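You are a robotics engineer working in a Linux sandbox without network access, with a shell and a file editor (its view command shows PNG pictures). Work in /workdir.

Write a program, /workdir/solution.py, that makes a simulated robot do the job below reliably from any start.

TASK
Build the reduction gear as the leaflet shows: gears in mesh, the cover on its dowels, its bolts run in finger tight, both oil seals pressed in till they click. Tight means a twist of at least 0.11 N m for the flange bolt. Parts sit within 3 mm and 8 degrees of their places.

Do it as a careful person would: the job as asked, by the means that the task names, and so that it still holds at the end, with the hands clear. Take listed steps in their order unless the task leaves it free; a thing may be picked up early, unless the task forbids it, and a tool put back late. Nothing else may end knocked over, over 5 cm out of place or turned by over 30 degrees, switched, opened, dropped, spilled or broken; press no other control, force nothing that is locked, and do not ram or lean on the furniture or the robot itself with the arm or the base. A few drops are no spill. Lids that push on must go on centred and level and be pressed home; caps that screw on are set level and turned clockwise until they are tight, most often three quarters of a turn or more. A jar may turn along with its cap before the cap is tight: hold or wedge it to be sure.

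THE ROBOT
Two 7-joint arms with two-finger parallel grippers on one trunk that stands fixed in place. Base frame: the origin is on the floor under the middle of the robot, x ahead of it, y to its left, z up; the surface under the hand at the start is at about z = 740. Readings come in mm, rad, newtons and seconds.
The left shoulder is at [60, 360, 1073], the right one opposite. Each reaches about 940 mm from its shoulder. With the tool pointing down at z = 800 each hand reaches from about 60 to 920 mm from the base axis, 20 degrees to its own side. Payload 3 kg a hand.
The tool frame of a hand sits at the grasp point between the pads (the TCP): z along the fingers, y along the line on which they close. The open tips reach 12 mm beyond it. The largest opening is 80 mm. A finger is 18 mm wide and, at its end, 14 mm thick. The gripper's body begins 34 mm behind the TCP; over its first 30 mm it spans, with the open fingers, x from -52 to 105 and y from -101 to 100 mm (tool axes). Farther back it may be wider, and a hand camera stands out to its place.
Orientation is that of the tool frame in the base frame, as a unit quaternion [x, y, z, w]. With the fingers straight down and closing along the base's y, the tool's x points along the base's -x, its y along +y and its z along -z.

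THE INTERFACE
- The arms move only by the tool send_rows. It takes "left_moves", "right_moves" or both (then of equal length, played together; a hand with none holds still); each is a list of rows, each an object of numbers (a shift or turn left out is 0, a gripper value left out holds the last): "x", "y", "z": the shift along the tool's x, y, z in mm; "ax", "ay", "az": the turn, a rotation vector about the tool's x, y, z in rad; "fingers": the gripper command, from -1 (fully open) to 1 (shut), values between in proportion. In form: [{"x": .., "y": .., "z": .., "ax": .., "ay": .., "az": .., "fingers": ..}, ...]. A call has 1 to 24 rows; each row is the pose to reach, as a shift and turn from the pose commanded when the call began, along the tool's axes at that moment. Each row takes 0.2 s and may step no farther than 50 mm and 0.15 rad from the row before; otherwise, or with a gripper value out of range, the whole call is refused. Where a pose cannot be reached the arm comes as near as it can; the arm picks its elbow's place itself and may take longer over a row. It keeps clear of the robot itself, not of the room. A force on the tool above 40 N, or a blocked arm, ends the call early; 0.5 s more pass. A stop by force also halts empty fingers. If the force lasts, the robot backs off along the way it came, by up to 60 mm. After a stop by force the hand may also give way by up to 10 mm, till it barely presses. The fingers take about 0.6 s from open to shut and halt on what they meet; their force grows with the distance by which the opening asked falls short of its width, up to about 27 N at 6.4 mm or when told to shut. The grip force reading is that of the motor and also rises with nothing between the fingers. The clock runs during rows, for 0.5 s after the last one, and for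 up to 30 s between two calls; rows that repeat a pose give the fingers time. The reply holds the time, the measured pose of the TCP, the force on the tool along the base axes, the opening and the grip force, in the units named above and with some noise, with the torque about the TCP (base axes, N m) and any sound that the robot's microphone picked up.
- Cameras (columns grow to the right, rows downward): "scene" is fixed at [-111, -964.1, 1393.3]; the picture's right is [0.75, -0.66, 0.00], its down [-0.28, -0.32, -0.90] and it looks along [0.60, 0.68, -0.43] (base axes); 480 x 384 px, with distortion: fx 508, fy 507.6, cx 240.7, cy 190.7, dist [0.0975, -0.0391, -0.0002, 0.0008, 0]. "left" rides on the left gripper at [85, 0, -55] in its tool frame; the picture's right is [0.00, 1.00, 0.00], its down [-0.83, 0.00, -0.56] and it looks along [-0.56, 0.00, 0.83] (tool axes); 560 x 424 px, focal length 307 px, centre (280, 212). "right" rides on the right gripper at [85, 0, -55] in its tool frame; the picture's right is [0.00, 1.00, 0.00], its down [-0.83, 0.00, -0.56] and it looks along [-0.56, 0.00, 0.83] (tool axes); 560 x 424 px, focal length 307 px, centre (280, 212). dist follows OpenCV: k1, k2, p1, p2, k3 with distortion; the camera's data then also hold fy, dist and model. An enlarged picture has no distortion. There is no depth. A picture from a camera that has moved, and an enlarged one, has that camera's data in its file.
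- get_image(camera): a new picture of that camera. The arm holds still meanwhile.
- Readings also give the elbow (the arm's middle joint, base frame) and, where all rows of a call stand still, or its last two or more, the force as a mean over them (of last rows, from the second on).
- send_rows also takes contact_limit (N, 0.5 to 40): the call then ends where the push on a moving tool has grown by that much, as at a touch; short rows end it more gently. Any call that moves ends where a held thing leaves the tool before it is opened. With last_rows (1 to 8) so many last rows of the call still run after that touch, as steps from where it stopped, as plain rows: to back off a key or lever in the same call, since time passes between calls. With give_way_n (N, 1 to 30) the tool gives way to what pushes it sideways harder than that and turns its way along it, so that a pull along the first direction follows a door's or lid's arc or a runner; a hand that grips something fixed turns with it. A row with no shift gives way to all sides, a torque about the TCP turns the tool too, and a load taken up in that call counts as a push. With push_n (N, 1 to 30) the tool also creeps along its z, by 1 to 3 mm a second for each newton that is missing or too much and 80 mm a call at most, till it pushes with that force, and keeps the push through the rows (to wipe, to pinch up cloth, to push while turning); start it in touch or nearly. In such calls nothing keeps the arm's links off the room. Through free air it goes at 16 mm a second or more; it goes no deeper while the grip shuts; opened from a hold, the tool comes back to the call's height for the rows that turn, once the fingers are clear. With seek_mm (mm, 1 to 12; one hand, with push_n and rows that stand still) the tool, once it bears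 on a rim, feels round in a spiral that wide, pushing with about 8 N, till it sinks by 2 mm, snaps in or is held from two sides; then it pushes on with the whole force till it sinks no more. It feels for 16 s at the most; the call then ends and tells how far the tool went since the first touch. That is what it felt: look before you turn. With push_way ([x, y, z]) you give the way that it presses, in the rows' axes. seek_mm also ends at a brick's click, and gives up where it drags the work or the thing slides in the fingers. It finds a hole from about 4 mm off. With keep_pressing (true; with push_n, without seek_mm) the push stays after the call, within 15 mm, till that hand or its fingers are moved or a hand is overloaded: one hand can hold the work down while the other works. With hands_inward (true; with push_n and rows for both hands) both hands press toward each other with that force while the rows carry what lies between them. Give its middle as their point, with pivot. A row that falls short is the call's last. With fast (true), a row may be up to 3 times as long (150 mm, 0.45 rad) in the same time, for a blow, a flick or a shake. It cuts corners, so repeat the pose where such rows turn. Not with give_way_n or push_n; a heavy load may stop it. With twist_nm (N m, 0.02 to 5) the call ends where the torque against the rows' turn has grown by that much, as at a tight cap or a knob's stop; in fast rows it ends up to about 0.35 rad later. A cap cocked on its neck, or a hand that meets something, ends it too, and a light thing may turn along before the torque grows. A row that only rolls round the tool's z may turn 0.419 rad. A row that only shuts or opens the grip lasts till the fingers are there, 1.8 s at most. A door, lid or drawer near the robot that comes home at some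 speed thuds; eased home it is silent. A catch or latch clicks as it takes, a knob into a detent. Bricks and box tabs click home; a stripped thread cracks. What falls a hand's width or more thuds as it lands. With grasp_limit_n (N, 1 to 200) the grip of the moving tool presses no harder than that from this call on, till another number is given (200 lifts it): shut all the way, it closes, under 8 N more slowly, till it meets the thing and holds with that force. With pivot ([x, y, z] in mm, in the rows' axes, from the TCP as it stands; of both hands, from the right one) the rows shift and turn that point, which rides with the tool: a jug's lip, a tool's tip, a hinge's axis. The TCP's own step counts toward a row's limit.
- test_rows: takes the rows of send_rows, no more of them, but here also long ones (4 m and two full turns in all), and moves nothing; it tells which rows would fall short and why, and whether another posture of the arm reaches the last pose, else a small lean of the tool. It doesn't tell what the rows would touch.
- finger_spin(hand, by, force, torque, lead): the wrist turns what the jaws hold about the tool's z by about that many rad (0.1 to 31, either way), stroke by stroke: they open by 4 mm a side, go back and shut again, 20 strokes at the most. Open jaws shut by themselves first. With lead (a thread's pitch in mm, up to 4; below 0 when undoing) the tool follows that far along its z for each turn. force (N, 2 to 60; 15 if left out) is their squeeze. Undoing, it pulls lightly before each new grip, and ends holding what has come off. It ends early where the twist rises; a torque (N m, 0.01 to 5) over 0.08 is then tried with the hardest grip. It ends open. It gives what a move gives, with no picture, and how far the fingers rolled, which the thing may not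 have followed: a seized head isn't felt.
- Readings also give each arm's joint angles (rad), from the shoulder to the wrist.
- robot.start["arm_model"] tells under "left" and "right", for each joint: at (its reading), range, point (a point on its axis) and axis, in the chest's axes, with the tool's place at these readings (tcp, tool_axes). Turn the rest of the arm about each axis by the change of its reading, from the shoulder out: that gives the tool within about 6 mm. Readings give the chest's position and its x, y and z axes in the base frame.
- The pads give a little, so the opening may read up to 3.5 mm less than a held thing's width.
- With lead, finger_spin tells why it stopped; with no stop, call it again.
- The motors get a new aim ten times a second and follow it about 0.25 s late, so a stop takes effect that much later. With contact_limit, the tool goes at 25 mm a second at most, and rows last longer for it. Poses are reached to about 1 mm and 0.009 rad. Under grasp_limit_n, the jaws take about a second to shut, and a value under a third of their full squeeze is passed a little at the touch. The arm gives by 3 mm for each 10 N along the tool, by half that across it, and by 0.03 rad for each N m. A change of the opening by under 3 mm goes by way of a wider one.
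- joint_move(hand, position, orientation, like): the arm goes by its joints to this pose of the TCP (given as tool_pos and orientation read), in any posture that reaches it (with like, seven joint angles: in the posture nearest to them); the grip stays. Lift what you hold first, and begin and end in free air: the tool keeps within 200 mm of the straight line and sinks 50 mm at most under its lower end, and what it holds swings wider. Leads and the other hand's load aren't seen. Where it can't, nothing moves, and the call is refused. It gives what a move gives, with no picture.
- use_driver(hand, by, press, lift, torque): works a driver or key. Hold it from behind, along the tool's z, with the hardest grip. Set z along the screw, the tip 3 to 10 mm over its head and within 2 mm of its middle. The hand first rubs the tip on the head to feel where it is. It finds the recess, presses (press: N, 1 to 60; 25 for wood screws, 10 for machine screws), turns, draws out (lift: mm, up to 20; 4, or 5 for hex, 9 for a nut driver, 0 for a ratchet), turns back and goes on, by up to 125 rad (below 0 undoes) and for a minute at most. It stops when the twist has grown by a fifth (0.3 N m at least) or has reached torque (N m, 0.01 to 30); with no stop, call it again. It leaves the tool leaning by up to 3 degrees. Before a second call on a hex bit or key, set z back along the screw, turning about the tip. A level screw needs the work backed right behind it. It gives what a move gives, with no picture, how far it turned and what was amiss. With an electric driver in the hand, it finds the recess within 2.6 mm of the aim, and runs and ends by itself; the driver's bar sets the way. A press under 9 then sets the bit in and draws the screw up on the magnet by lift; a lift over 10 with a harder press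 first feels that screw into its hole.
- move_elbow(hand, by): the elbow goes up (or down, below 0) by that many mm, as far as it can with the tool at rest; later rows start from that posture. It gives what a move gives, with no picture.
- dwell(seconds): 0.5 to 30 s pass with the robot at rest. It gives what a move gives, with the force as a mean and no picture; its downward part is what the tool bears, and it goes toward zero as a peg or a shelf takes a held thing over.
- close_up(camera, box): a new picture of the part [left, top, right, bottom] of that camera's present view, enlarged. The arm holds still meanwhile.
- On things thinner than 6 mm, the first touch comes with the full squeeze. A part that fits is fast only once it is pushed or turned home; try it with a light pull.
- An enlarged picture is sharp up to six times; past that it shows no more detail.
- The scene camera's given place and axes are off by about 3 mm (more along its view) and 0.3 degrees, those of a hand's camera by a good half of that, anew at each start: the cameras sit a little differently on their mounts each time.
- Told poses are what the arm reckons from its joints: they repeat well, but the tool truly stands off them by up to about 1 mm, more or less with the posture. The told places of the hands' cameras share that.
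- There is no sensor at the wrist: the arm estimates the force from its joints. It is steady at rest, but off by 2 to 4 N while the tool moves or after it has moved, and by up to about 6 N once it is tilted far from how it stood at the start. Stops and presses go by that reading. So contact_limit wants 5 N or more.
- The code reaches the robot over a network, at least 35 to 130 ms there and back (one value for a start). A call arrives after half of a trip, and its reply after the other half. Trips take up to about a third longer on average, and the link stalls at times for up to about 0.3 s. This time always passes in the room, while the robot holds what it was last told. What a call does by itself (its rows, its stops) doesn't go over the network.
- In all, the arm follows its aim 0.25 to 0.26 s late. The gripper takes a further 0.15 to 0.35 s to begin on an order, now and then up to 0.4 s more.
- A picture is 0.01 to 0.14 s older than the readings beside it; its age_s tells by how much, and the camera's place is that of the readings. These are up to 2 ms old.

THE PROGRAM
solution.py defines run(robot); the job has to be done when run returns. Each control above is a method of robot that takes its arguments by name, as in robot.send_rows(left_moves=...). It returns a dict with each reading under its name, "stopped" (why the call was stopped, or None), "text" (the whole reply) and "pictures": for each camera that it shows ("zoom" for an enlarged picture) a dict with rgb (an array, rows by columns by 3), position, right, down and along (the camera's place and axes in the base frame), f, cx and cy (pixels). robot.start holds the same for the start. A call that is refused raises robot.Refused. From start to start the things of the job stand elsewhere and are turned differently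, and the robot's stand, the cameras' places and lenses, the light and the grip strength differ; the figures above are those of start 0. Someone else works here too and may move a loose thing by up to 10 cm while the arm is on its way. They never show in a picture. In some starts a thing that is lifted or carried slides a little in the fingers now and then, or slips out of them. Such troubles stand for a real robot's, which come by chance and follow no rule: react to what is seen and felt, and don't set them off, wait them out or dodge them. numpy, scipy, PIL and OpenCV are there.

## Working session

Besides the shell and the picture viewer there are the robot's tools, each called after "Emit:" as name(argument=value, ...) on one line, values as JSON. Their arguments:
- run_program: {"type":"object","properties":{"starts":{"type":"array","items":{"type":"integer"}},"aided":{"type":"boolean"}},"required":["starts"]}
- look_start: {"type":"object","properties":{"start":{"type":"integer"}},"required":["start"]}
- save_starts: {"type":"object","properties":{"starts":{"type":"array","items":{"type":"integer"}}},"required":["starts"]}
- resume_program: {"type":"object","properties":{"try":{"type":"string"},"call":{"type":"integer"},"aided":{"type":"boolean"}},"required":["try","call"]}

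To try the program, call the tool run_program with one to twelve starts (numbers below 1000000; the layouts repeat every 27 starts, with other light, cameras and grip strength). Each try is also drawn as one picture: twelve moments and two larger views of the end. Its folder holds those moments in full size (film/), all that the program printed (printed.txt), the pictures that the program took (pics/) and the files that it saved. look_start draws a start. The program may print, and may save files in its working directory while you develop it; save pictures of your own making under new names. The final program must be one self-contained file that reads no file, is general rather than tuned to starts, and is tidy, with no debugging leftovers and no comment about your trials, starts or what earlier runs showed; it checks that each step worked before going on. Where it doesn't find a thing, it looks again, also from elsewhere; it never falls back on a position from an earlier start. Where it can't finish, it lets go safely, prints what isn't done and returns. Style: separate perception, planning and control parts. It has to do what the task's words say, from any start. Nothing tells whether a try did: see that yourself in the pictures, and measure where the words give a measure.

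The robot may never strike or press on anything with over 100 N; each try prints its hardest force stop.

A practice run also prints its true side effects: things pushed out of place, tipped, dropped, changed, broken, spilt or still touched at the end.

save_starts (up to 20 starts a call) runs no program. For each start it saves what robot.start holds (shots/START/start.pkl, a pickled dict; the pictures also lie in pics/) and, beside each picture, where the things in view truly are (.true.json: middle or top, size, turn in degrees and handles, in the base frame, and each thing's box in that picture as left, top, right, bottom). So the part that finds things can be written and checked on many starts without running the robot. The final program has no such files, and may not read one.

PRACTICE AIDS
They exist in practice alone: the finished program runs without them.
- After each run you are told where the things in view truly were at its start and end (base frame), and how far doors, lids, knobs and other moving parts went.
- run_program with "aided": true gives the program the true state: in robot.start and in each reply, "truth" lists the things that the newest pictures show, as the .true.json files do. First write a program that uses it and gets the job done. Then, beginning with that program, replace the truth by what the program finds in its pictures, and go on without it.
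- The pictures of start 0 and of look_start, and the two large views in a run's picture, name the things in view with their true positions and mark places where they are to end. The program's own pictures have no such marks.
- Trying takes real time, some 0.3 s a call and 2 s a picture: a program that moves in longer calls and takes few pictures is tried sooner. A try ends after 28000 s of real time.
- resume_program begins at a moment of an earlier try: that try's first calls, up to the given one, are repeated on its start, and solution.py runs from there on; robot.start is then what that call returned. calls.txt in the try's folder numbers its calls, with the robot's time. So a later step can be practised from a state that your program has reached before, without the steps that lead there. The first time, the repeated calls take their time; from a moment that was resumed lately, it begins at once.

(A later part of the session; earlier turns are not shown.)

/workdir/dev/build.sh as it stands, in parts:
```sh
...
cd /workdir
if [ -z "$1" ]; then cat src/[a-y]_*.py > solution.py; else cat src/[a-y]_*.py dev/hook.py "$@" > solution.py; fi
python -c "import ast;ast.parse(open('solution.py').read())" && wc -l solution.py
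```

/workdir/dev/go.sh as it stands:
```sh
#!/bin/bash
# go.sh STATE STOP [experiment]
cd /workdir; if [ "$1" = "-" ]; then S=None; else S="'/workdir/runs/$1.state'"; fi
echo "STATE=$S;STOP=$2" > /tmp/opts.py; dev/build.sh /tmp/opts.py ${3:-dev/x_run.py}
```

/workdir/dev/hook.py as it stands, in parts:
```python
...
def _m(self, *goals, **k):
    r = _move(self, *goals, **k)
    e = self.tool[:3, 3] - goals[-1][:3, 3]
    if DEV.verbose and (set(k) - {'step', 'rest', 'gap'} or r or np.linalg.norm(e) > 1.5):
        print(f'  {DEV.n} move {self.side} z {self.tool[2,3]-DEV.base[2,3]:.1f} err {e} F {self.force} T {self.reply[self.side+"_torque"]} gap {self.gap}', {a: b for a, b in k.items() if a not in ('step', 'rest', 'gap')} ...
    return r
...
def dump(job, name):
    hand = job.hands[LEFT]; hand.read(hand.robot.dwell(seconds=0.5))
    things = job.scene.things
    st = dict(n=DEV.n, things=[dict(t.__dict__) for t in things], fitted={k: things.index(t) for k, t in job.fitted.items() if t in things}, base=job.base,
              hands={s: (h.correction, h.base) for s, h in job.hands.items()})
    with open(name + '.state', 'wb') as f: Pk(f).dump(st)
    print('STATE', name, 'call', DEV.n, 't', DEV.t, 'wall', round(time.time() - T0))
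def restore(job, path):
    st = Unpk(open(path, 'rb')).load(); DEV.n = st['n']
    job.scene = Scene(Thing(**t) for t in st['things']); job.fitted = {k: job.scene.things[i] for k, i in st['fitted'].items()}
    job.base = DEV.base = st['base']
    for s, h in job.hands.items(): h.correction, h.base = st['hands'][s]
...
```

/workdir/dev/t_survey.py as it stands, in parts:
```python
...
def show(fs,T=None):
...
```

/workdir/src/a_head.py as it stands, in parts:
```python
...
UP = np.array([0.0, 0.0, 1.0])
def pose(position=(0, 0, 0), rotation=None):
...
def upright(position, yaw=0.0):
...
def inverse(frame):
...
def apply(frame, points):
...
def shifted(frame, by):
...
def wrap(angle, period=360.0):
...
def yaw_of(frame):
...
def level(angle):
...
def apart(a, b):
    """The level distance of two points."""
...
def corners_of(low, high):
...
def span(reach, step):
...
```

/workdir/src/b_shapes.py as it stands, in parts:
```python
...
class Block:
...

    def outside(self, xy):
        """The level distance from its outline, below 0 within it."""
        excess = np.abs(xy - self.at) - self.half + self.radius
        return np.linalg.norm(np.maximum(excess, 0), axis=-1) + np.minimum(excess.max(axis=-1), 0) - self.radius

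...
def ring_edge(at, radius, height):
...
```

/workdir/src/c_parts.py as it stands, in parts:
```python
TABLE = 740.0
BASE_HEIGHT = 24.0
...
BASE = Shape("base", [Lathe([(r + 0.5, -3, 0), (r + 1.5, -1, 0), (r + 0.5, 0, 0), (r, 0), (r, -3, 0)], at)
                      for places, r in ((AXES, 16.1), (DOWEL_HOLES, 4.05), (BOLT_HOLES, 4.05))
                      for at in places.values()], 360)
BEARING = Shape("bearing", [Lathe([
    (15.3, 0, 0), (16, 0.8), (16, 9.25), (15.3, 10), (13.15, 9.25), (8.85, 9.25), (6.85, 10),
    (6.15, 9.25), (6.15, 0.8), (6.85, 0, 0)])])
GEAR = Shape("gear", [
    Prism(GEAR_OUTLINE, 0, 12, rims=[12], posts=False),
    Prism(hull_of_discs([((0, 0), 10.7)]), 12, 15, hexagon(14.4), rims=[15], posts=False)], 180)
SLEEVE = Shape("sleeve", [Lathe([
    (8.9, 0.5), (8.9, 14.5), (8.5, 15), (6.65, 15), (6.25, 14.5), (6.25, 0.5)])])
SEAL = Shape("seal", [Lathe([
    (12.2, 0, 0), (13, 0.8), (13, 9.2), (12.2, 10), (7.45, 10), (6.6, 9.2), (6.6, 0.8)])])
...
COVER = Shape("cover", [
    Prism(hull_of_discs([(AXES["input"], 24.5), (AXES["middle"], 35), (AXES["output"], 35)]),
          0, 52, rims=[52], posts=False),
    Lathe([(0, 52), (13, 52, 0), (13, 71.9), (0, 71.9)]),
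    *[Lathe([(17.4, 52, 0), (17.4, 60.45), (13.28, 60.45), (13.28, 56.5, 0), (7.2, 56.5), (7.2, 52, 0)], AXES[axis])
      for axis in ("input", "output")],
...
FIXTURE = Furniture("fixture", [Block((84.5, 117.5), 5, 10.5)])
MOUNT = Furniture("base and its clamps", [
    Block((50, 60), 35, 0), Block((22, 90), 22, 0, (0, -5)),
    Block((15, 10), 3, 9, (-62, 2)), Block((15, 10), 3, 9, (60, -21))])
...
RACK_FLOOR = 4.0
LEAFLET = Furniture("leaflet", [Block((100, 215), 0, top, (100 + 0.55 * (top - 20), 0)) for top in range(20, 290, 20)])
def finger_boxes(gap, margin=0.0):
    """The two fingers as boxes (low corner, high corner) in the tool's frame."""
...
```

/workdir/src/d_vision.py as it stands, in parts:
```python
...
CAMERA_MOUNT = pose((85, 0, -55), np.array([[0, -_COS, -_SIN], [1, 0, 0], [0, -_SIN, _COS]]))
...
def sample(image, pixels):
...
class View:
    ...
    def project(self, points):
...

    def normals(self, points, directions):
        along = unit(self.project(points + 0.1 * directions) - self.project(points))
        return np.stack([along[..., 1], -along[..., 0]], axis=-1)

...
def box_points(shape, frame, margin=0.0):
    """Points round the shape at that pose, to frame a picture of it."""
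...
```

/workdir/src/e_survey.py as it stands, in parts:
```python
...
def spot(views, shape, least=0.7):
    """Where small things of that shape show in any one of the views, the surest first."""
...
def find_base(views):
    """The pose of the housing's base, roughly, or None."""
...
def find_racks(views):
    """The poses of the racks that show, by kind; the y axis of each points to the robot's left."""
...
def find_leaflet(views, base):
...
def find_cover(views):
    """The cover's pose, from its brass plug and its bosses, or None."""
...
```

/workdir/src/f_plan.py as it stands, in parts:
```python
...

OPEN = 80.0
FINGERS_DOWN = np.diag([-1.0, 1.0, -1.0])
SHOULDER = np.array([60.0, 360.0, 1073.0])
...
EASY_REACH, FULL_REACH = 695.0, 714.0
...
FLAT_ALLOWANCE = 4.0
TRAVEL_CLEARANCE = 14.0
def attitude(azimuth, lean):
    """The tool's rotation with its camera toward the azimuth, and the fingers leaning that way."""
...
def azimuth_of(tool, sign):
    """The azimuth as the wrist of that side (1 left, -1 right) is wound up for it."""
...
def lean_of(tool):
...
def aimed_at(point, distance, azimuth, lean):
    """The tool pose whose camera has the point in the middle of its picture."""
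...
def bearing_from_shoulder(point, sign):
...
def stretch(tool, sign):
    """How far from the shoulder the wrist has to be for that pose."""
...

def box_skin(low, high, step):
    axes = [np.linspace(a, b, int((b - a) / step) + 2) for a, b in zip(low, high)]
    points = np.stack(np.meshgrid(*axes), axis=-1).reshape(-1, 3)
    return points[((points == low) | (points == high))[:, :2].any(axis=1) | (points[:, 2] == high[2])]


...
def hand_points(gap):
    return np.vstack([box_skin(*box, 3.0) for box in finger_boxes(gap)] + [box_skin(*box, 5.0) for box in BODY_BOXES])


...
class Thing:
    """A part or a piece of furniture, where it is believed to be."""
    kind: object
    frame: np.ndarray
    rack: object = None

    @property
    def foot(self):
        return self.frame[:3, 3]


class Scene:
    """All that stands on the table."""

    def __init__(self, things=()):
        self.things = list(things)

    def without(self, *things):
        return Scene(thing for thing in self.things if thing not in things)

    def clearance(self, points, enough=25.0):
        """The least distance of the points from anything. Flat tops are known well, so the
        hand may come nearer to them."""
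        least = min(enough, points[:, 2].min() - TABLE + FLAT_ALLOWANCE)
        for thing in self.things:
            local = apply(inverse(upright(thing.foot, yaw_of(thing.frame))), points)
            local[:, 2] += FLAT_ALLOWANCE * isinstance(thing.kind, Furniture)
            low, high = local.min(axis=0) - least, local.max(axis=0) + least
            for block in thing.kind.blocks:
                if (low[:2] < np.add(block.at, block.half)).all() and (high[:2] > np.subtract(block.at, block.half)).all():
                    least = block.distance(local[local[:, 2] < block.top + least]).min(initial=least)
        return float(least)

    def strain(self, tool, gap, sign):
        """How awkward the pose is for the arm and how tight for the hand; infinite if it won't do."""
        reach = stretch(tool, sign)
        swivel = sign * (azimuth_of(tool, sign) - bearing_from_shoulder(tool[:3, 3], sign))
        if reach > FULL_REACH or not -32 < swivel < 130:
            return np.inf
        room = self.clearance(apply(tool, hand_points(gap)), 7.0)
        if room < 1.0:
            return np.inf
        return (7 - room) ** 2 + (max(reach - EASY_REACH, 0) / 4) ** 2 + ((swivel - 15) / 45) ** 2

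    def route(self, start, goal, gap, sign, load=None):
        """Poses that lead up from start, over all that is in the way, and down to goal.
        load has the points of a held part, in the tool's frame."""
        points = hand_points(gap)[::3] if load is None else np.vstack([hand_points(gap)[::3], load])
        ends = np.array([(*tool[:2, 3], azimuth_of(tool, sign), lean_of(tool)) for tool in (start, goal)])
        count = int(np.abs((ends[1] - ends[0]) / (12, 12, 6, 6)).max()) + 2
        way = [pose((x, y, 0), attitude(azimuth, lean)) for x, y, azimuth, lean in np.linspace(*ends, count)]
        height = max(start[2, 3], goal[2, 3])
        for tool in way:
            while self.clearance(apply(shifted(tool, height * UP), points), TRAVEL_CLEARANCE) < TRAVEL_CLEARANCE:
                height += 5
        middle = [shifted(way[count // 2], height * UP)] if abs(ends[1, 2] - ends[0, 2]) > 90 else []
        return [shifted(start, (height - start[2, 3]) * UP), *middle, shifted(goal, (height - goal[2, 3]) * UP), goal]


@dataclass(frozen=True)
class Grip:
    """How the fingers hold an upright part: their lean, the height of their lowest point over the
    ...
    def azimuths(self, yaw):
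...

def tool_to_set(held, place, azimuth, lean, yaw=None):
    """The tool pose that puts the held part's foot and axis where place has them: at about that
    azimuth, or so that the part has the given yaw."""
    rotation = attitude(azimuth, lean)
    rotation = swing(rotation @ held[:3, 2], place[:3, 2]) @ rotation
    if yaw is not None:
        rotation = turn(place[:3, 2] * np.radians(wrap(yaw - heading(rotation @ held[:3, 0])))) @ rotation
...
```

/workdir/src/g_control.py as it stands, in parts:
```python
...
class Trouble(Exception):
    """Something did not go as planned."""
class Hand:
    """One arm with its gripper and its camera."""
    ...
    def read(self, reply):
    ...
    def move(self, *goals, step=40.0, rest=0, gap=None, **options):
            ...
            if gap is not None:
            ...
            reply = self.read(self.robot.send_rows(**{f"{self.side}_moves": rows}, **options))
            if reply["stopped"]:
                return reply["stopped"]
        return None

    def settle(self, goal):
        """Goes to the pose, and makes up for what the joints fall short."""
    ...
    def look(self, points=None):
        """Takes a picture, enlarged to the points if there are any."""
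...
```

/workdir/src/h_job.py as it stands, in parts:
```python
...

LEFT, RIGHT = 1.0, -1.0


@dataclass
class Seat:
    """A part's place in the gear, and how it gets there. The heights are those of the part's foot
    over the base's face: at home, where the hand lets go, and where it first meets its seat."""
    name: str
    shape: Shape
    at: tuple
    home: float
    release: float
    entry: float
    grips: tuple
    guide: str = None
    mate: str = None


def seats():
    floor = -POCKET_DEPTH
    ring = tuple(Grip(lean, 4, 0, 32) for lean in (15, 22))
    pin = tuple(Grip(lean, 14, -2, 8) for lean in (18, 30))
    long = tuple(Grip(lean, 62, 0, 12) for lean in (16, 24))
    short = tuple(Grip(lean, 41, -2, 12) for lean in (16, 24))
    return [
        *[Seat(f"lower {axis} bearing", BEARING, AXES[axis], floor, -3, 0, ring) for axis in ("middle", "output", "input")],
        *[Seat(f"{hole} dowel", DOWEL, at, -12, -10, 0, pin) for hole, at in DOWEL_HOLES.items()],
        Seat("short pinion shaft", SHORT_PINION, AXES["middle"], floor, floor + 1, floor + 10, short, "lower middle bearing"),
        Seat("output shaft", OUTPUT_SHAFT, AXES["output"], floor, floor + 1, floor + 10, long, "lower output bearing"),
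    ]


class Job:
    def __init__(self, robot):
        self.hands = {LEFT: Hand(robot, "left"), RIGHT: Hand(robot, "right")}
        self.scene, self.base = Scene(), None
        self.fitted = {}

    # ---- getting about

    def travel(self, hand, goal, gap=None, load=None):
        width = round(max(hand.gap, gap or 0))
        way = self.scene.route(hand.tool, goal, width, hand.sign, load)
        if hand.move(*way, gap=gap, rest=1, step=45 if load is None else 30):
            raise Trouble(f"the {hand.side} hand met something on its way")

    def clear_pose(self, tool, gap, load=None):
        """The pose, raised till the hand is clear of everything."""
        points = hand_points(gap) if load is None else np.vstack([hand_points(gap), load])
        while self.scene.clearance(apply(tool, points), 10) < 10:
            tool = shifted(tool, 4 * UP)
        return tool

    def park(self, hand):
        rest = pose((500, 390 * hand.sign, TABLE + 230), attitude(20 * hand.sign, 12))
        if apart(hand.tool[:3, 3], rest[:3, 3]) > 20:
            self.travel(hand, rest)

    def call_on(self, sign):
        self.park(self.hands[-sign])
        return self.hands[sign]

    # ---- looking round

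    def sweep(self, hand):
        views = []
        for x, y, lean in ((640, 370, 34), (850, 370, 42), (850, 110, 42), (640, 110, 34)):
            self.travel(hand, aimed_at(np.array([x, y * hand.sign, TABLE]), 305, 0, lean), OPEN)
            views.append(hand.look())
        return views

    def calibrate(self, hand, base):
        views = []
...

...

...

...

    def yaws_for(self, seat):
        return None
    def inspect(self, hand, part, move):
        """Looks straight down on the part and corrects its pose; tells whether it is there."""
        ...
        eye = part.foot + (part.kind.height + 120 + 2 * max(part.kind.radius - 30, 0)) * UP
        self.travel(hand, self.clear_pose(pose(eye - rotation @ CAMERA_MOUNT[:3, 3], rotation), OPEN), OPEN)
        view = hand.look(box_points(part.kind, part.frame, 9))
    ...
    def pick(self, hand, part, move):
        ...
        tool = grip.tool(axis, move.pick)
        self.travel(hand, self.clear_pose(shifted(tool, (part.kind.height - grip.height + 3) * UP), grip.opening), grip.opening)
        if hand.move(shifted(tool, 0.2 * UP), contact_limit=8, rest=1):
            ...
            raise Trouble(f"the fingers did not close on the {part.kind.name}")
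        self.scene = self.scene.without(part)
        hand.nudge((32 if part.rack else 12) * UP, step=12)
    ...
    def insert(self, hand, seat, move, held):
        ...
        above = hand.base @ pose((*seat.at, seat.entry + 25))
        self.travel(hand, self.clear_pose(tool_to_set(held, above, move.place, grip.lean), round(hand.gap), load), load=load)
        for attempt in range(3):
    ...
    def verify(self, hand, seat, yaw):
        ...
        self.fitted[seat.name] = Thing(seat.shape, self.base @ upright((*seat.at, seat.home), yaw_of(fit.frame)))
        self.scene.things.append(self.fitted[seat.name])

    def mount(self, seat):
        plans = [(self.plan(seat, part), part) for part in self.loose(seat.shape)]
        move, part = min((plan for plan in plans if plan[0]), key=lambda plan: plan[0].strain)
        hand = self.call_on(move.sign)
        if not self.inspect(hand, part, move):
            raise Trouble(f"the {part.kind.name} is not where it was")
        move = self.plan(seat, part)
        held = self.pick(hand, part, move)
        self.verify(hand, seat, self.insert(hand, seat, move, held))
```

```bash
cd /workdir; cat $(ls -d runs/* | tail -1)/log.txt | cut -c1-420
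```

```text
  6 move left z 945.3 err [ 0.71 -1.1   1.02] F [0.1 0.5 3.2] T [0.06, 0.21, -0.03] gap 80.0 {}
  10 move left z 949.7 err [ 0.31 -0.3  -2.17] F [ 0.3 -0.1  1.7] T [0.12, -0.02, 0.11] gap 80.0 {}
  12 move left z 862.8 err [1.05 0.69 1.93] F [0.7 2.1 1.6] T [-0.01, 0.1, -0.14] gap 80.0 {}
    [20 send_rows t=36.2] None left hand out of reach, approached as far as the arm can: row 7 (row 7: the arm is stretched; short by 2.0 mm and 0.122 rad)
  20 move left z 876.2 err [-0.33 -8.33 -0.52] F [ 1.1 -0.3  2.5] T [0.12, 0.03, 0.1] gap 80.0 {}
    [22 send_rows t=38.8] None left hand out of reach, approached as far as the arm can: row 2 (row 2: the arm is stretched; short by 11.0 mm and 0.0 rad)
  22 move left z 928.0 err [ 279.  -382.4  -42. ] F [ 1.6 -0.7  1. ] T [0.19, 0.1, 0.13] gap 80.0 {}
  25 move right z 944.8 err [1.11 0.9  0.52] F [-0.5 -1.2  0. ] T [0.28, 0.18, -0.05] gap 80.0 {}
    [27 send_rows t=46.0] None right hand out of reach, approached as far as the arm can: row 7 (row 7: the arm would meet the other arm; short by 39.0 mm and 0.0 rad)
  27 move right z 945.1 err [  1.61 -39.8    0.82] F [-1.2 -5.6 -1.4] T [0.47, -0.22, 0.04] gap 80.0 {}
    [29 send_rows t=47.0] None right hand out of reach, approached as far as the arm can: row 1 (row 1: the arm would meet the other arm; short by 6.0 mm and 0.0 rad)
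  29 move right z 945.3 err [182.41 -40.3   -6.57] F [-0.6 -5.3 -1.7] T [0.36, -0.17, 0.02] gap 80.0 {}
    [31 send_rows t=50.1] None right hand out of reach, approached as far as the arm can: row 2 (row 2: the arm would meet the other arm; short by 21.0 mm and 0.122 rad)
  31 move right z 945.5 err [  24.92 -125.45   84.63] F [-0.4 -5.1 -1.8] T [0.37, -0.23, -0.08] gap 80.0 {}
    [33 send_rows t=51.3] None right hand out of reach, approached as far as the arm can: row 2 (row 2: the arm would meet the other arm; short by 39.0 mm and 0.035 rad)
  33 move right z 945.5 err [  23.87 -235.97   32.22] F [-0.5 -5.2 -1.8] T [0.37, -0.24, -0.08] gap 80.0 {}
    [35 send_rows t=52.4] None right hand out of reach, approached as far as the arm can: row 2 (row 2: the arm would meet the other arm; short by 17.0 mm and 0.122 rad)
  35 move right z 945.5 err [-15.77 -65.97  29.7 ] F [-0.5 -5.2 -1.8] T [0.37, -0.24, -0.07] gap 80.0 {}
    [37 send_rows t=53.6] None right hand out of reach, approached as far as the arm can: row 2 (row 2: the arm would meet the other arm; short by 22.0 mm and 0.122 rad)
  37 move right z 945.5 err [  -2.4  -154.07   72.25] F [-0.5 -5.2 -1.7] T [0.36, -0.25, -0.07] gap 80.0 {}
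    [39 send_rows t=54.8] None right hand out of reach, approached as far as the arm can: row 2 (row 2: the arm would meet the other arm; short by 8.0 mm and 0.122 rad)
  39 move right z 945.5 err [   0.34 -134.93   68.78] F [-0.6 -5.  -1.8] T [0.39, -0.27, -0.09] gap 80.0 {}
  v0040_0 best cover 0.79 [ 830.11 -241.62  741.04] yaw 2.4 tilt [-0.1   0.13]
left [-0.71 -1.58  0.54] [ 0.66 -0.31 -0.12] [789.42  -0.03 764.2 ] -0.04
right [-0.01 -0.14 -1.01] [ 2.01  2.38 -0.34] [788.68  -0.02 763.91] 0.02
base and its clamps 789,-0,0; fixture 789,-5,0; leaflet 916,78,-3; cover 830,-242,2; bolt rack 705,-336,-30; bolt 729,-294,-30; bolt 705,-336,-30; bolt 681,-378,-30; dowel rack 685,-205,6; dowel 683,-183,6; dowel 687,-227,6; shaft rack 830,235,3; long pinion shaft 827,297,3; output shaft 830,235,3; short pinion shaft 833,173,3; bearing 700,247,0; bearing 681,178,0; bearing 624,215,0; bearing 766,180,0; bearing 620,62
STATE s00 call 41 t 67.0 wall 67
== lower middle bearing
    [42 send_rows t=79.3] None right hand out of reach, approached as far as the arm can: row 1 (row 1: the arm would meet the other arm; short by 25.0 mm and 0.0 rad)
  42 move right z 181.4 err [282.6 239.6 -24.5] F [-0.6 -5.  -2. ] T [0.27, -0.21, -0.06] gap 80.0 {}
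  43 move left z 32.8 err [-2.53  0.13  2.03] F [1.2 0.  2.2] T [0.01, 0.13, 0.04] gap 80.0 {}
  v0044_1 standing bearing 0.87 [-164.19  213.61  -23.67] yaw -0.0 tilt [ 0.06 -0.03]
  plan left strain 10.2 lean 15 pick 0 place -12
  45 move left z 11.7 err [ 0.81 -1.22  0.6 ] F [0.5 0.1 0.8] T [0.0, 0.04, 0.15] gap 41.0 {}
  46 move left z -6.4 err [ 0.11  1.18 -0.7 ] F [1.4 1.3 2.1] T [-0.09, 0.23, 0.05] gap 41.0 {'contact_limit': 8}
  50 gap 0 -> 30.8 gf 27.3 F [2.2 1.8 1.9] shift [-0.1  0.  -0.1]
  v0053_2 held bearing 0.80 moved [-0.3   0.01  0.29] turned [-0.01  0.1  -0.  ] gap 30.8
  v0054_3 refine base 0.96 [ 0.27 -0.05  0.4 ] yaw 0.0 tilt [ 0.01 -0.01]
  56 move left z 15.0 err [ 0.4 -0.1  0.4] F [ 1.  -1.5 -0.4] T [0.15, 0.09, 0.14] gap 30.8 {'contact_limit': 6}
  57 gap 36.0 -> 35.9 gf 0.0 F [ 0.9 -1.5 -0.2] shift [-0.1 -0.4 -0.4]
  v0059_4 best bearing 0.70 [ 0.35  0.06 -4.73] yaw -12.3 tilt [ 0.32 -0.01]
STATE s01 call 60 t 104.7 wall 105
== lower output bearing
  61 move right z 207.5 err [-1.1  1.3  1.7] F [-0.9  2.2  0.1] T [-0.33, -0.1, 0.01] gap 80.0 {}
  v0063_5 standing bearing 0.01 [-20.72 175.57 -24.2 ] yaw 0.0 tilt [ 0. -0.]
Traceback (most recent call last):
  File "solution.py", line 1407, in run
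    print('==', seat.name); job.mount(seat); dump(job, f's{i+1:02d}')
                            ~~~~~~~~~^^^^^^
  File "solution.py", line 1301, in mount
    raise Trouble(f"the {part.kind.name} is not where it was")
<run_path>.Trouble: the bearing is not where it was
```

```bash
cd /workdir; python - <<'E'
p='src/f_plan.py';s=open(p).read()
i=s.index('        for thing in self.things:\n            local');j=s.index('    def strain')
s=s[:i]+'''        low, high = points.min(axis=0), points.max(axis=0)
        for thing in self.things:
            sunk = FLAT_ALLOWANCE * isinstance(thing.kind, Furniture)
            for centre, radius, block in thing.rooms():
                top = thing.foot[2] + block.top - sunk + least
                if low[2] < top and (centre > low[:2] - radius - least).all() and (centre < high[:2] + radius + least).all():
                    near = (points[points[:, 2] < top] - thing.foot + sunk * UP) @ thing.rooms.turn
                    least = block.distance(near).min(initial=least)
        return float(least)

'''+s[j:]
# cleaner: precomputed obstacle list
i=s.index('class Scene:');j=s.index('    def strain')
s=s[:i]+'''class Scene:
    """All that stands on the table, as room to keep out of. Flat tops are known well, so they
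    count as somewhat lower than they are."""

    def __init__(self, things):
        self.things, self.blocks = list(things), []
        for thing in self.things:
            frame = upright(thing.foot - FLAT_ALLOWANCE * isinstance(thing.kind, Furniture) * UP, yaw_of(thing.frame))
            self.blocks += [(block, inverse(frame), apply(frame, corners_of(*block.bounds))) for block in thing.kind.blocks]
        corners = np.array([corners for *_, corners in self.blocks]).reshape(-1, 8, 3)
        self.low, self.high = corners.min(axis=1), corners.max(axis=1)

    def clearance(self, points, enough):
        """The least distance of the points from anything, up to enough."""
        low, high = points.min(axis=0) - enough, points.max(axis=0) + enough
        least = min(enough, points[:, 2].min() - TABLE + FLAT_ALLOWANCE)
        for index in np.flatnonzero((self.high > low).all(axis=1) & (self.low < high)[:, :2].all(axis=1)):
            block, to_block, _ = self.blocks[index]
            near = points[points[:, 2] < self.high[index, 2] + least]
            least = block.distance(apply(to_block, near)).min(initial=least)
        return float(least)

    def raised(self, tool, points, clearance):
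        """The pose, lifted till the points, which ride with it, are that clear of everything."""
        while self.clearance(apply(tool, points), clearance) < clearance:
            tool = shifted(tool, 4 * UP)
        return tool

'''+s[j:]
i=s.index('    def route');j=s.index('@dataclass(frozen=True)\nclass Grip')
s=s[:i]+'''    def route(self, start, goal, points, sign, floor):
        """Poses that lead up from start, over all that is in the way, and down to goal. On the way
        the points, which ride with the tool, stay above the height floor."""
        ends = np.array([(*tool[:2, 3], azimuth_of(tool, sign), lean_of(tool)) for tool in (start, goal)])
        count = int(np.abs((ends[1] - ends[0]) / (12, 12, 6, 6)).max()) + 2
        way = [pose((x, y, 0), attitude(azimuth, lean)) for x, y, azimuth, lean in np.linspace(*ends, count)]
        height = max(start[2, 3], goal[2, 3], floor - apply(way[0], points)[:, 2].min())
        for tool in way:
            height = self.raised(shifted(tool, height * UP), points[::2], TRAVEL_CLEARANCE)[2, 3]
        tops = [start, way[count // 2], goal] if abs(ends[1, 2] - ends[0, 2]) > 45 else [start, goal]
        return [within_reach(shifted(tool, (height - tool[2, 3]) * UP), sign, FULL_REACH) for tool in tops] + [goal]


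'''+s[j:]
s=s.replace('''def box_skin(''','''def within_reach(tool, sign, reach=EASY_REACH + 10):
    """The pose, drawn toward the shoulder as far as the arm needs."""
    while stretch(tool, sign) > reach:
        tool = shifted(tool, -0.5 * level(bearing_from_shoulder(tool[:3, 3], sign)))
    return tool


def box_skin(''')
i=s.index('@dataclass\nclass Move');j=s.index('def tool_to_set')
s=s[:i]+'''@dataclass
class Move:
    """A way to bring a part from one place to another: the arm, the grip and the two azimuths."""
    strain: float
    part: Thing
    sign: float
    grip: Grip
    pick: float
    place: float


def plan_move(things, parts, foot, yaws, grips):
    """The least awkward way to bring one of the parts' feet to foot, or None. yaws holds the yaws
    that it may have there and the cost of each, or is None where any will do."""
    here, there = Scene(things), Scene(things + [Thing(parts[0].kind, upright(foot))])
    circle, best = span(180, 4), None
    for (rank, grip), sign in product(enumerate(grips), (LEFT, RIGHT)):
        if best is not None and best.strain < 3 * rank + 4:
            break
        picks = [(here.strain(grip.tool(part.foot, azimuth), grip.opening, sign), azimuth, part)
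                 for part in parts for azimuth in grip.azimuths(yaw_of(part.frame))]
        picks = [pick for pick in picks if pick[0] < np.inf]
        strains = [min(there.strain(grip.tool(foot, azimuth), grip.loose + 2, sign), 1e4) for azimuth in circle if picks]
        for strain, pick, part in picks:
            places, costs = (circle, 0.0) if yaws is None else (wrap(pick + yaws[0] - yaw_of(part.frame)), yaws[1])
            totals = strain + np.interp(places, circle, strains) + costs + 3 * rank
            if totals.min() < (200 if best is None else best.strain):
                best = Move(totals.min(), part, sign, grip, pick, places[totals.argmin()])
    return best


'''+s[j:]
s=s.replace("OPEN = 80.0\n","LEFT, RIGHT = 1.0, -1.0\nOPEN = 80.0\n",1)
s=s.replace("[box_skin(*box, 3.0) for box in finger_boxes(gap)] + [box_skin(*box, 5.0)","[box_skin(*box, 3.5) for box in finger_boxes(gap)] + [box_skin(*box, 6.0)")
open(p,'w').write(s)

p='src/b_shapes.py';s=open(p).read()
s=s.replace('''    def outside(self, xy):''','''    @property
    def bounds(self):
        return (*np.subtract(self.at, self.half), 0), (*np.add(self.at, self.half), self.top)

    def outside(self, xy):''')
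open(p,'w').write(s)

p='src/g_control.py';s=open(p).read()
s=s.replace('''            if reply["stopped"]:
                return reply["stopped"]
''','''            if reply["stopped"]:
                return reply["stopped"]
            if "out of reach" in reply["text"]:
                return "out of reach"
''')
open(p,'w').write(s)

p='src/d_vision.py';s=open(p).read()
s=s.replace('''    def normals(self, points, directions):''','''    def covers(self, point, radius):
        """Whether a thing of that radius at the point would show whole."""
        return bool(sample(self.free_pixels, self.project(point + ring_edge((0, 0), radius, 0)[::5, :3])).min() > 0.99)

    def normals(self, points, directions):''')
open(p,'w').write(s)

p='src/h_job.py';s=open(p).read()
s=s.replace("LEFT, RIGHT = 1.0, -1.0\n\n\n","")
i=s.index('class Job:');j=s.index('    def yaws_for')
s=s[:i]+'''class Job:
    def __init__(self, robot):
        self.hands = {LEFT: Hand(robot, "left"), RIGHT: Hand(robot, "right")}
        self.things, self.base = [], None
        self.fitted = {}

    # ---- getting about

    def travel(self, hand, goal, gap=None, load=None):
        """Goes over everything to the goal, or to where the hand is just clear above it."""
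        scene, points = Scene(self.things), hand_points(round(max(hand.gap, gap or 0)))
        if load is not None:
            points = np.vstack([points, load])
        arrival = points if gap is None else hand_points(round(gap))
        goal = within_reach(scene.raised(goal, arrival, 8), hand.sign, FULL_REACH)
        far = load is None and apart(hand.tool[:3, 3], goal[:3, 3]) > 90
        way = scene.route(hand.tool, goal, points, hand.sign, TABLE + (105 if far else 25))
        if hand.move(*way, gap=gap, rest=1, step=45 if load is None else 30):
            raise Trouble(f"the {hand.side} hand was stopped on its way")

    def park(self, hand):
        rest = pose((500, 390 * hand.sign, TABLE + 230), attitude(20 * hand.sign, 12))
        if apart(hand.tool[:3, 3], rest[:3, 3]) > 20:
            self.travel(hand, rest)

    def call_on(self, sign):
        self.park(self.hands[-sign])
        return self.hands[sign]

    # ---- looking round

    def sweep(self, hand):
        views = []
        for x, y, lean in ((640, 370, 34), (850, 370, 42), (850, 110, 42), (640, 110, 34)):
            self.travel(hand, aimed_at(np.array([x, y * hand.sign, TABLE]), 305, 0, lean), OPEN)
            views.append(hand.look())
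        return views

    def calibrate(self, hand, base):
        views = []
        for azimuth, lean, distance, aside in ((-40, 34, 190, 0), (0, 30, 240, -85), (0, 15, 240, 85), (45, 15, 195, 0), (110, 5, 200, 25)):
            middle = base[:3, 3] + (0, aside * hand.sign, 0)
            self.travel(hand, within_reach(aimed_at(middle, distance, azimuth * hand.sign, lean), hand.sign))
            views.append(hand.look(box_points(BASE, base, 8)))
        result = calibrate(views, base)
        if result is None:
            raise Trouble(f"the {hand.side} camera does not make out the base")
        hand.correction, hand.base = result

    def survey(self):
        views = []
        for hand in self.hands.values():
            hand.move(pose((540, 330 * hand.sign, TABLE + 270), attitude(90 * hand.sign, 10)))
        for sign in self.hands:
            hand = self.call_on(sign)
            own = self.sweep(hand)
            self.calibrate(hand, find_base(own))
            for view in own:
                view.camera = view.told @ hand.correction
            views += own
        self.base = upright(np.mean([hand.base[:3, 3] for hand in self.hands.values()], axis=0), yaw_of(hand.base))
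        self.things = [Thing(MOUNT, self.base), Thing(FIXTURE, self.base @ pose((0, -5, -BASE_HEIGHT)))]
        leaflet = find_leaflet(views, self.base)
        if leaflet is not None:
            self.things.append(Thing(LEAFLET, leaflet))
        self.take_stock(views)

    def take_stock(self, views):
        """Brings the places of the loose things up to date with what the views show."""
        for rack, frame in find_racks(views).items():
            known = next((thing for thing in self.things if thing.kind is rack), None)
            if known is None:
                self.things += [Thing(rack, frame)] + [Thing(shape, frame @ pose((0, y, RACK_FLOOR)), rack) for shape, y in rack.slots]
            elif any(view.covers(frame[:3, 3], rack.blocks[0].half[1]) for view in views):
                change = frame @ inverse(known.frame)
                for thing in self.things:
                    if rack in (thing.kind, thing.rack):
                        thing.frame = change @ thing.frame
        found = [Thing(shape, fit.frame) for shape in (BEARING, GEAR, SEAL, SLEEVE) for fit in spot(views, shape)]
        cover = None if "cover" in self.fitted else find_cover(views)
        if cover is not None:
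            found.append(Thing(COVER, cover))
        for shape in (BEARING, GEAR, SEAL, SLEEVE, COVER):
            for thing in self.loose(shape):
                again = any(other.kind is shape and apart(other.foot, thing.foot) < shape.radius for other in found)
                if again or any(view.covers(thing.foot, shape.radius + 8) for view in views):
                    self.things.remove(thing)
        self.things += found

    # ---- fetching

    def loose(self, shape):
        return [thing for thing in self.things if thing.kind is shape and thing not in self.fitted.values()]

    def plan(self, seat, parts):
        move = plan_move(self.things, parts, apply(self.base, (*seat.at, seat.release)), self.yaws_for(seat), seat.grips)
        if move is None:
            raise Trouble(f"no arm can bring the {seat.name} to its place")
        return move

'''+s[j:]
s=s.replace("self.travel(hand, self.clear_pose(pose(eye - rotation @ CAMERA_MOUNT[:3, 3], rotation), OPEN), OPEN)","self.travel(hand, pose(eye - rotation @ CAMERA_MOUNT[:3, 3], rotation), OPEN)")
s=s.replace("self.travel(hand, self.clear_pose(shifted(tool, (part.kind.height - grip.height + 3) * UP), grip.opening), grip.opening)","self.travel(hand, shifted(tool, (part.kind.height - grip.height + 3) * UP), grip.opening)")
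s=s.replace("self.scene = self.scene.without(part)","self.things.remove(part)").replace("self.scene.things.append","self.things.append")
s=s.replace("self.travel(hand, self.clear_pose(tool_to_set(held, above, move.place, grip.lean), round(hand.gap), load), load=load)","self.travel(hand, tool_to_set(held, above, move.place, grip.lean), load=load)")
i=s.index('    def mount')
s=s[:i]+'''    def mount(self, seat):
        for attempt in range(3):
            move = self.plan(seat, self.loose(seat.shape))
            hand, part = self.call_on(move.sign), move.part
            if self.inspect(hand, part, move):
                break
            self.take_stock(self.sweep(hand))
        move = self.plan(seat, [part])
        hand = self.call_on(move.sign)
        held = self.pick(hand, part, move)
        self.verify(hand, seat, self.insert(hand, seat, move, held))
'''
open(p,'w').write(s)
p='dev/hook.py';s=open(p).read()
s=s.replace("job.scene.things","job.things").replace("job.scene = Scene(Thing(**t) for t in st['things'])","job.things = [Thing(**t) for t in st['things']]").replace("np.linalg.norm(e) > 1.5","np.linalg.norm(e) > 4")
open(p,'w').write(s)
E
sed -i 's/job.scene.things/job.things/' dev/x_run.py; dev/go.sh - 7; cat > dev/last.sh <<'E'
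#!/bin/bash
cd /workdir; d=$(ls -d runs/* | tail -1); [ -n "$2" ] && d=$(ls -d runs/$2* | tail -1); echo $d; cut -c1-${1:-260} $d/log.txt
E
chmod +x dev/last.sh
```

```text
1443 solution.py
```

Emit:
run_program(starts=[0])

```text
start 0: the program ran to its end; ended at 92 s after 49 calls; force stops 0; side effects: none; picture: runs/012_start0/film.png
truly, at the start (base frame, mm): shaft bearing middle [620.0, 62.0, 745.0], turned -61.0 degrees; shaft bearing middle [682.0, 181.0, 745.0], turned -107.0 degrees; shaft bearing middle [765.0, 180.0, 745.0], turned -81.0 degrees; shaft bearing middle [700.0, 246.0, 745.0], turned -123.0 degrees; shaft bearing middle [587.0, 311.0, 745.0], turned -123.0 degrees; shaft bearing middle [625.0, 213.0, 745.0], turned -109.0 degrees; long pinion shaft middle [826.0, 296.0, 788.0], turned -86.0 degrees; short pinion shaft middle [835.0, 173.0, 771.0], turned -86.0 degrees; output shaft middle [830.0, 235.0, 788.0], turned -86.0 degrees; large gear middle [680.0, 426.0, 747.0], turned -55.0 degrees; large gear middle [858.0, 432.0, 747.0], turned -112.0 degrees; spacer sleeve middle [868.0, -373.0, 747.0], turned -71.0 degrees; gear cover middle [828.0, -247.0, 776.0], turned -88.0 degrees; dowel pin middle [683.0, -183.0, 758.0], turned -85.0 degrees; dowel pin middle [687.0, -226.0, 758.0], turned -85.0 degrees; flange bolt middle [729.0, -294.0, 779.0], turned -119.0 degrees
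truly, at the end (base frame, mm): shaft bearing middle [620.0, 62.0, 745.0], turned -61.0 degrees; shaft bearing middle [682.0, 181.0, 745.0], turned -107.0 degrees; shaft bearing middle [765.0, 180.0, 745.0], turned -81.0 degrees; shaft bearing middle [700.0, 246.0, 745.0], turned -123.0 degrees; shaft bearing middle [587.0, 311.0, 745.0], turned -123.0 degrees; shaft bearing middle [606.0, 152.0, 745.0], turned -113.0 degrees; long pinion shaft middle [826.0, 296.0, 788.0], turned -86.0 degrees; short pinion shaft middle [835.0, 173.0, 771.0], turned -86.0 degrees; output shaft middle [830.0, 235.0, 788.0], turned -86.0 degrees; large gear middle [858.0, 432.0, 747.0], turned -112.0 degrees; spacer sleeve middle [868.0, -373.0, 747.0], turned -71.0 degrees; gear cover middle [828.0, -247.0, 776.0], turned -88.0 degrees; dowel pin middle [683.0, -183.0, 758.0], turned -85.0 degrees; dowel pin middle [687.0, -226.0, 758.0], turned -85.0 degrees; flange bolt middle [729.0, -294.0, 779.0], turned -119.0 degrees; flange bolt middle [706.0, -336.0, 779.0], turned -119.0 degrees
```

```bash
cd /workdir; dev/last.sh 300
```

```text
runs/012_start0
  v0040_0 best cover 0.80 [ 830.27 -240.79  740.84] yaw 2.5 tilt [-0.02 -0.01]
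left [-0.85 -1.8   0.1 ] [-0.29  0.26 -0.6 ] [789.52  -0.04 764.38] 0.0
right [-0.75 -0.06 -0.34] [ 2.34  0.51 -0.01] [788.81   1.2  763.87] 0.06
base and its clamps 789,1,0; fixture 789,-4,0; leaflet 916,81,-3; bolt rack 705,-334,-30; bolt 729,-293,-30; bolt 705,-334,-30; bolt 681,-376,-30; dowel rack 685,-202,6; dowel 683,-181,6; dowel 687,-224,6; shaft rack 830,235,3; long pinion shaft 827,297,3; output shaft 830,235,3; short pinion shaft 
STATE s00 call 41 t 77.9 wall 87
== lower middle bearing
  v0043_1 standing bearing 0.88 [-165.67  213.88  -24.03] yaw -0.1 tilt [ 0.03 -0.03]
  plan right strain 22.2 lean 15 pick 30 place 12
  45 move right z -5.6 err [0.02 0.51 0.08] F [0.  0.7 1.1] T [-0.1, 0.25, 0.03] gap 41.0 {'contact_limit': 8}
  49 gap 0 -> 0.0 gf 16.0 F [0.3 0.6 0.4] shift [ 0.1 -1.1 -0.2]
Traceback (most recent call last):
  File "solution.py", line 1442, in run
    print('==', seat.name); job.mount(seat); dump(job, f's{i+1:02d}')
                            ~~~~~~~~~^^^^^^
  File "solution.py", line 1338, in mount
    held = self.pick(hand, part, move)
  File "solution.py", line 1427, in _p
    return _pick(self, hand, part, move, *a, **k)
  File "solution.py", line 1278, in pick
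    raise Trouble(f"the fingers did not close on the {part.kind.name}")
<run_path>.Trouble: the fingers did not close on the bearing
```

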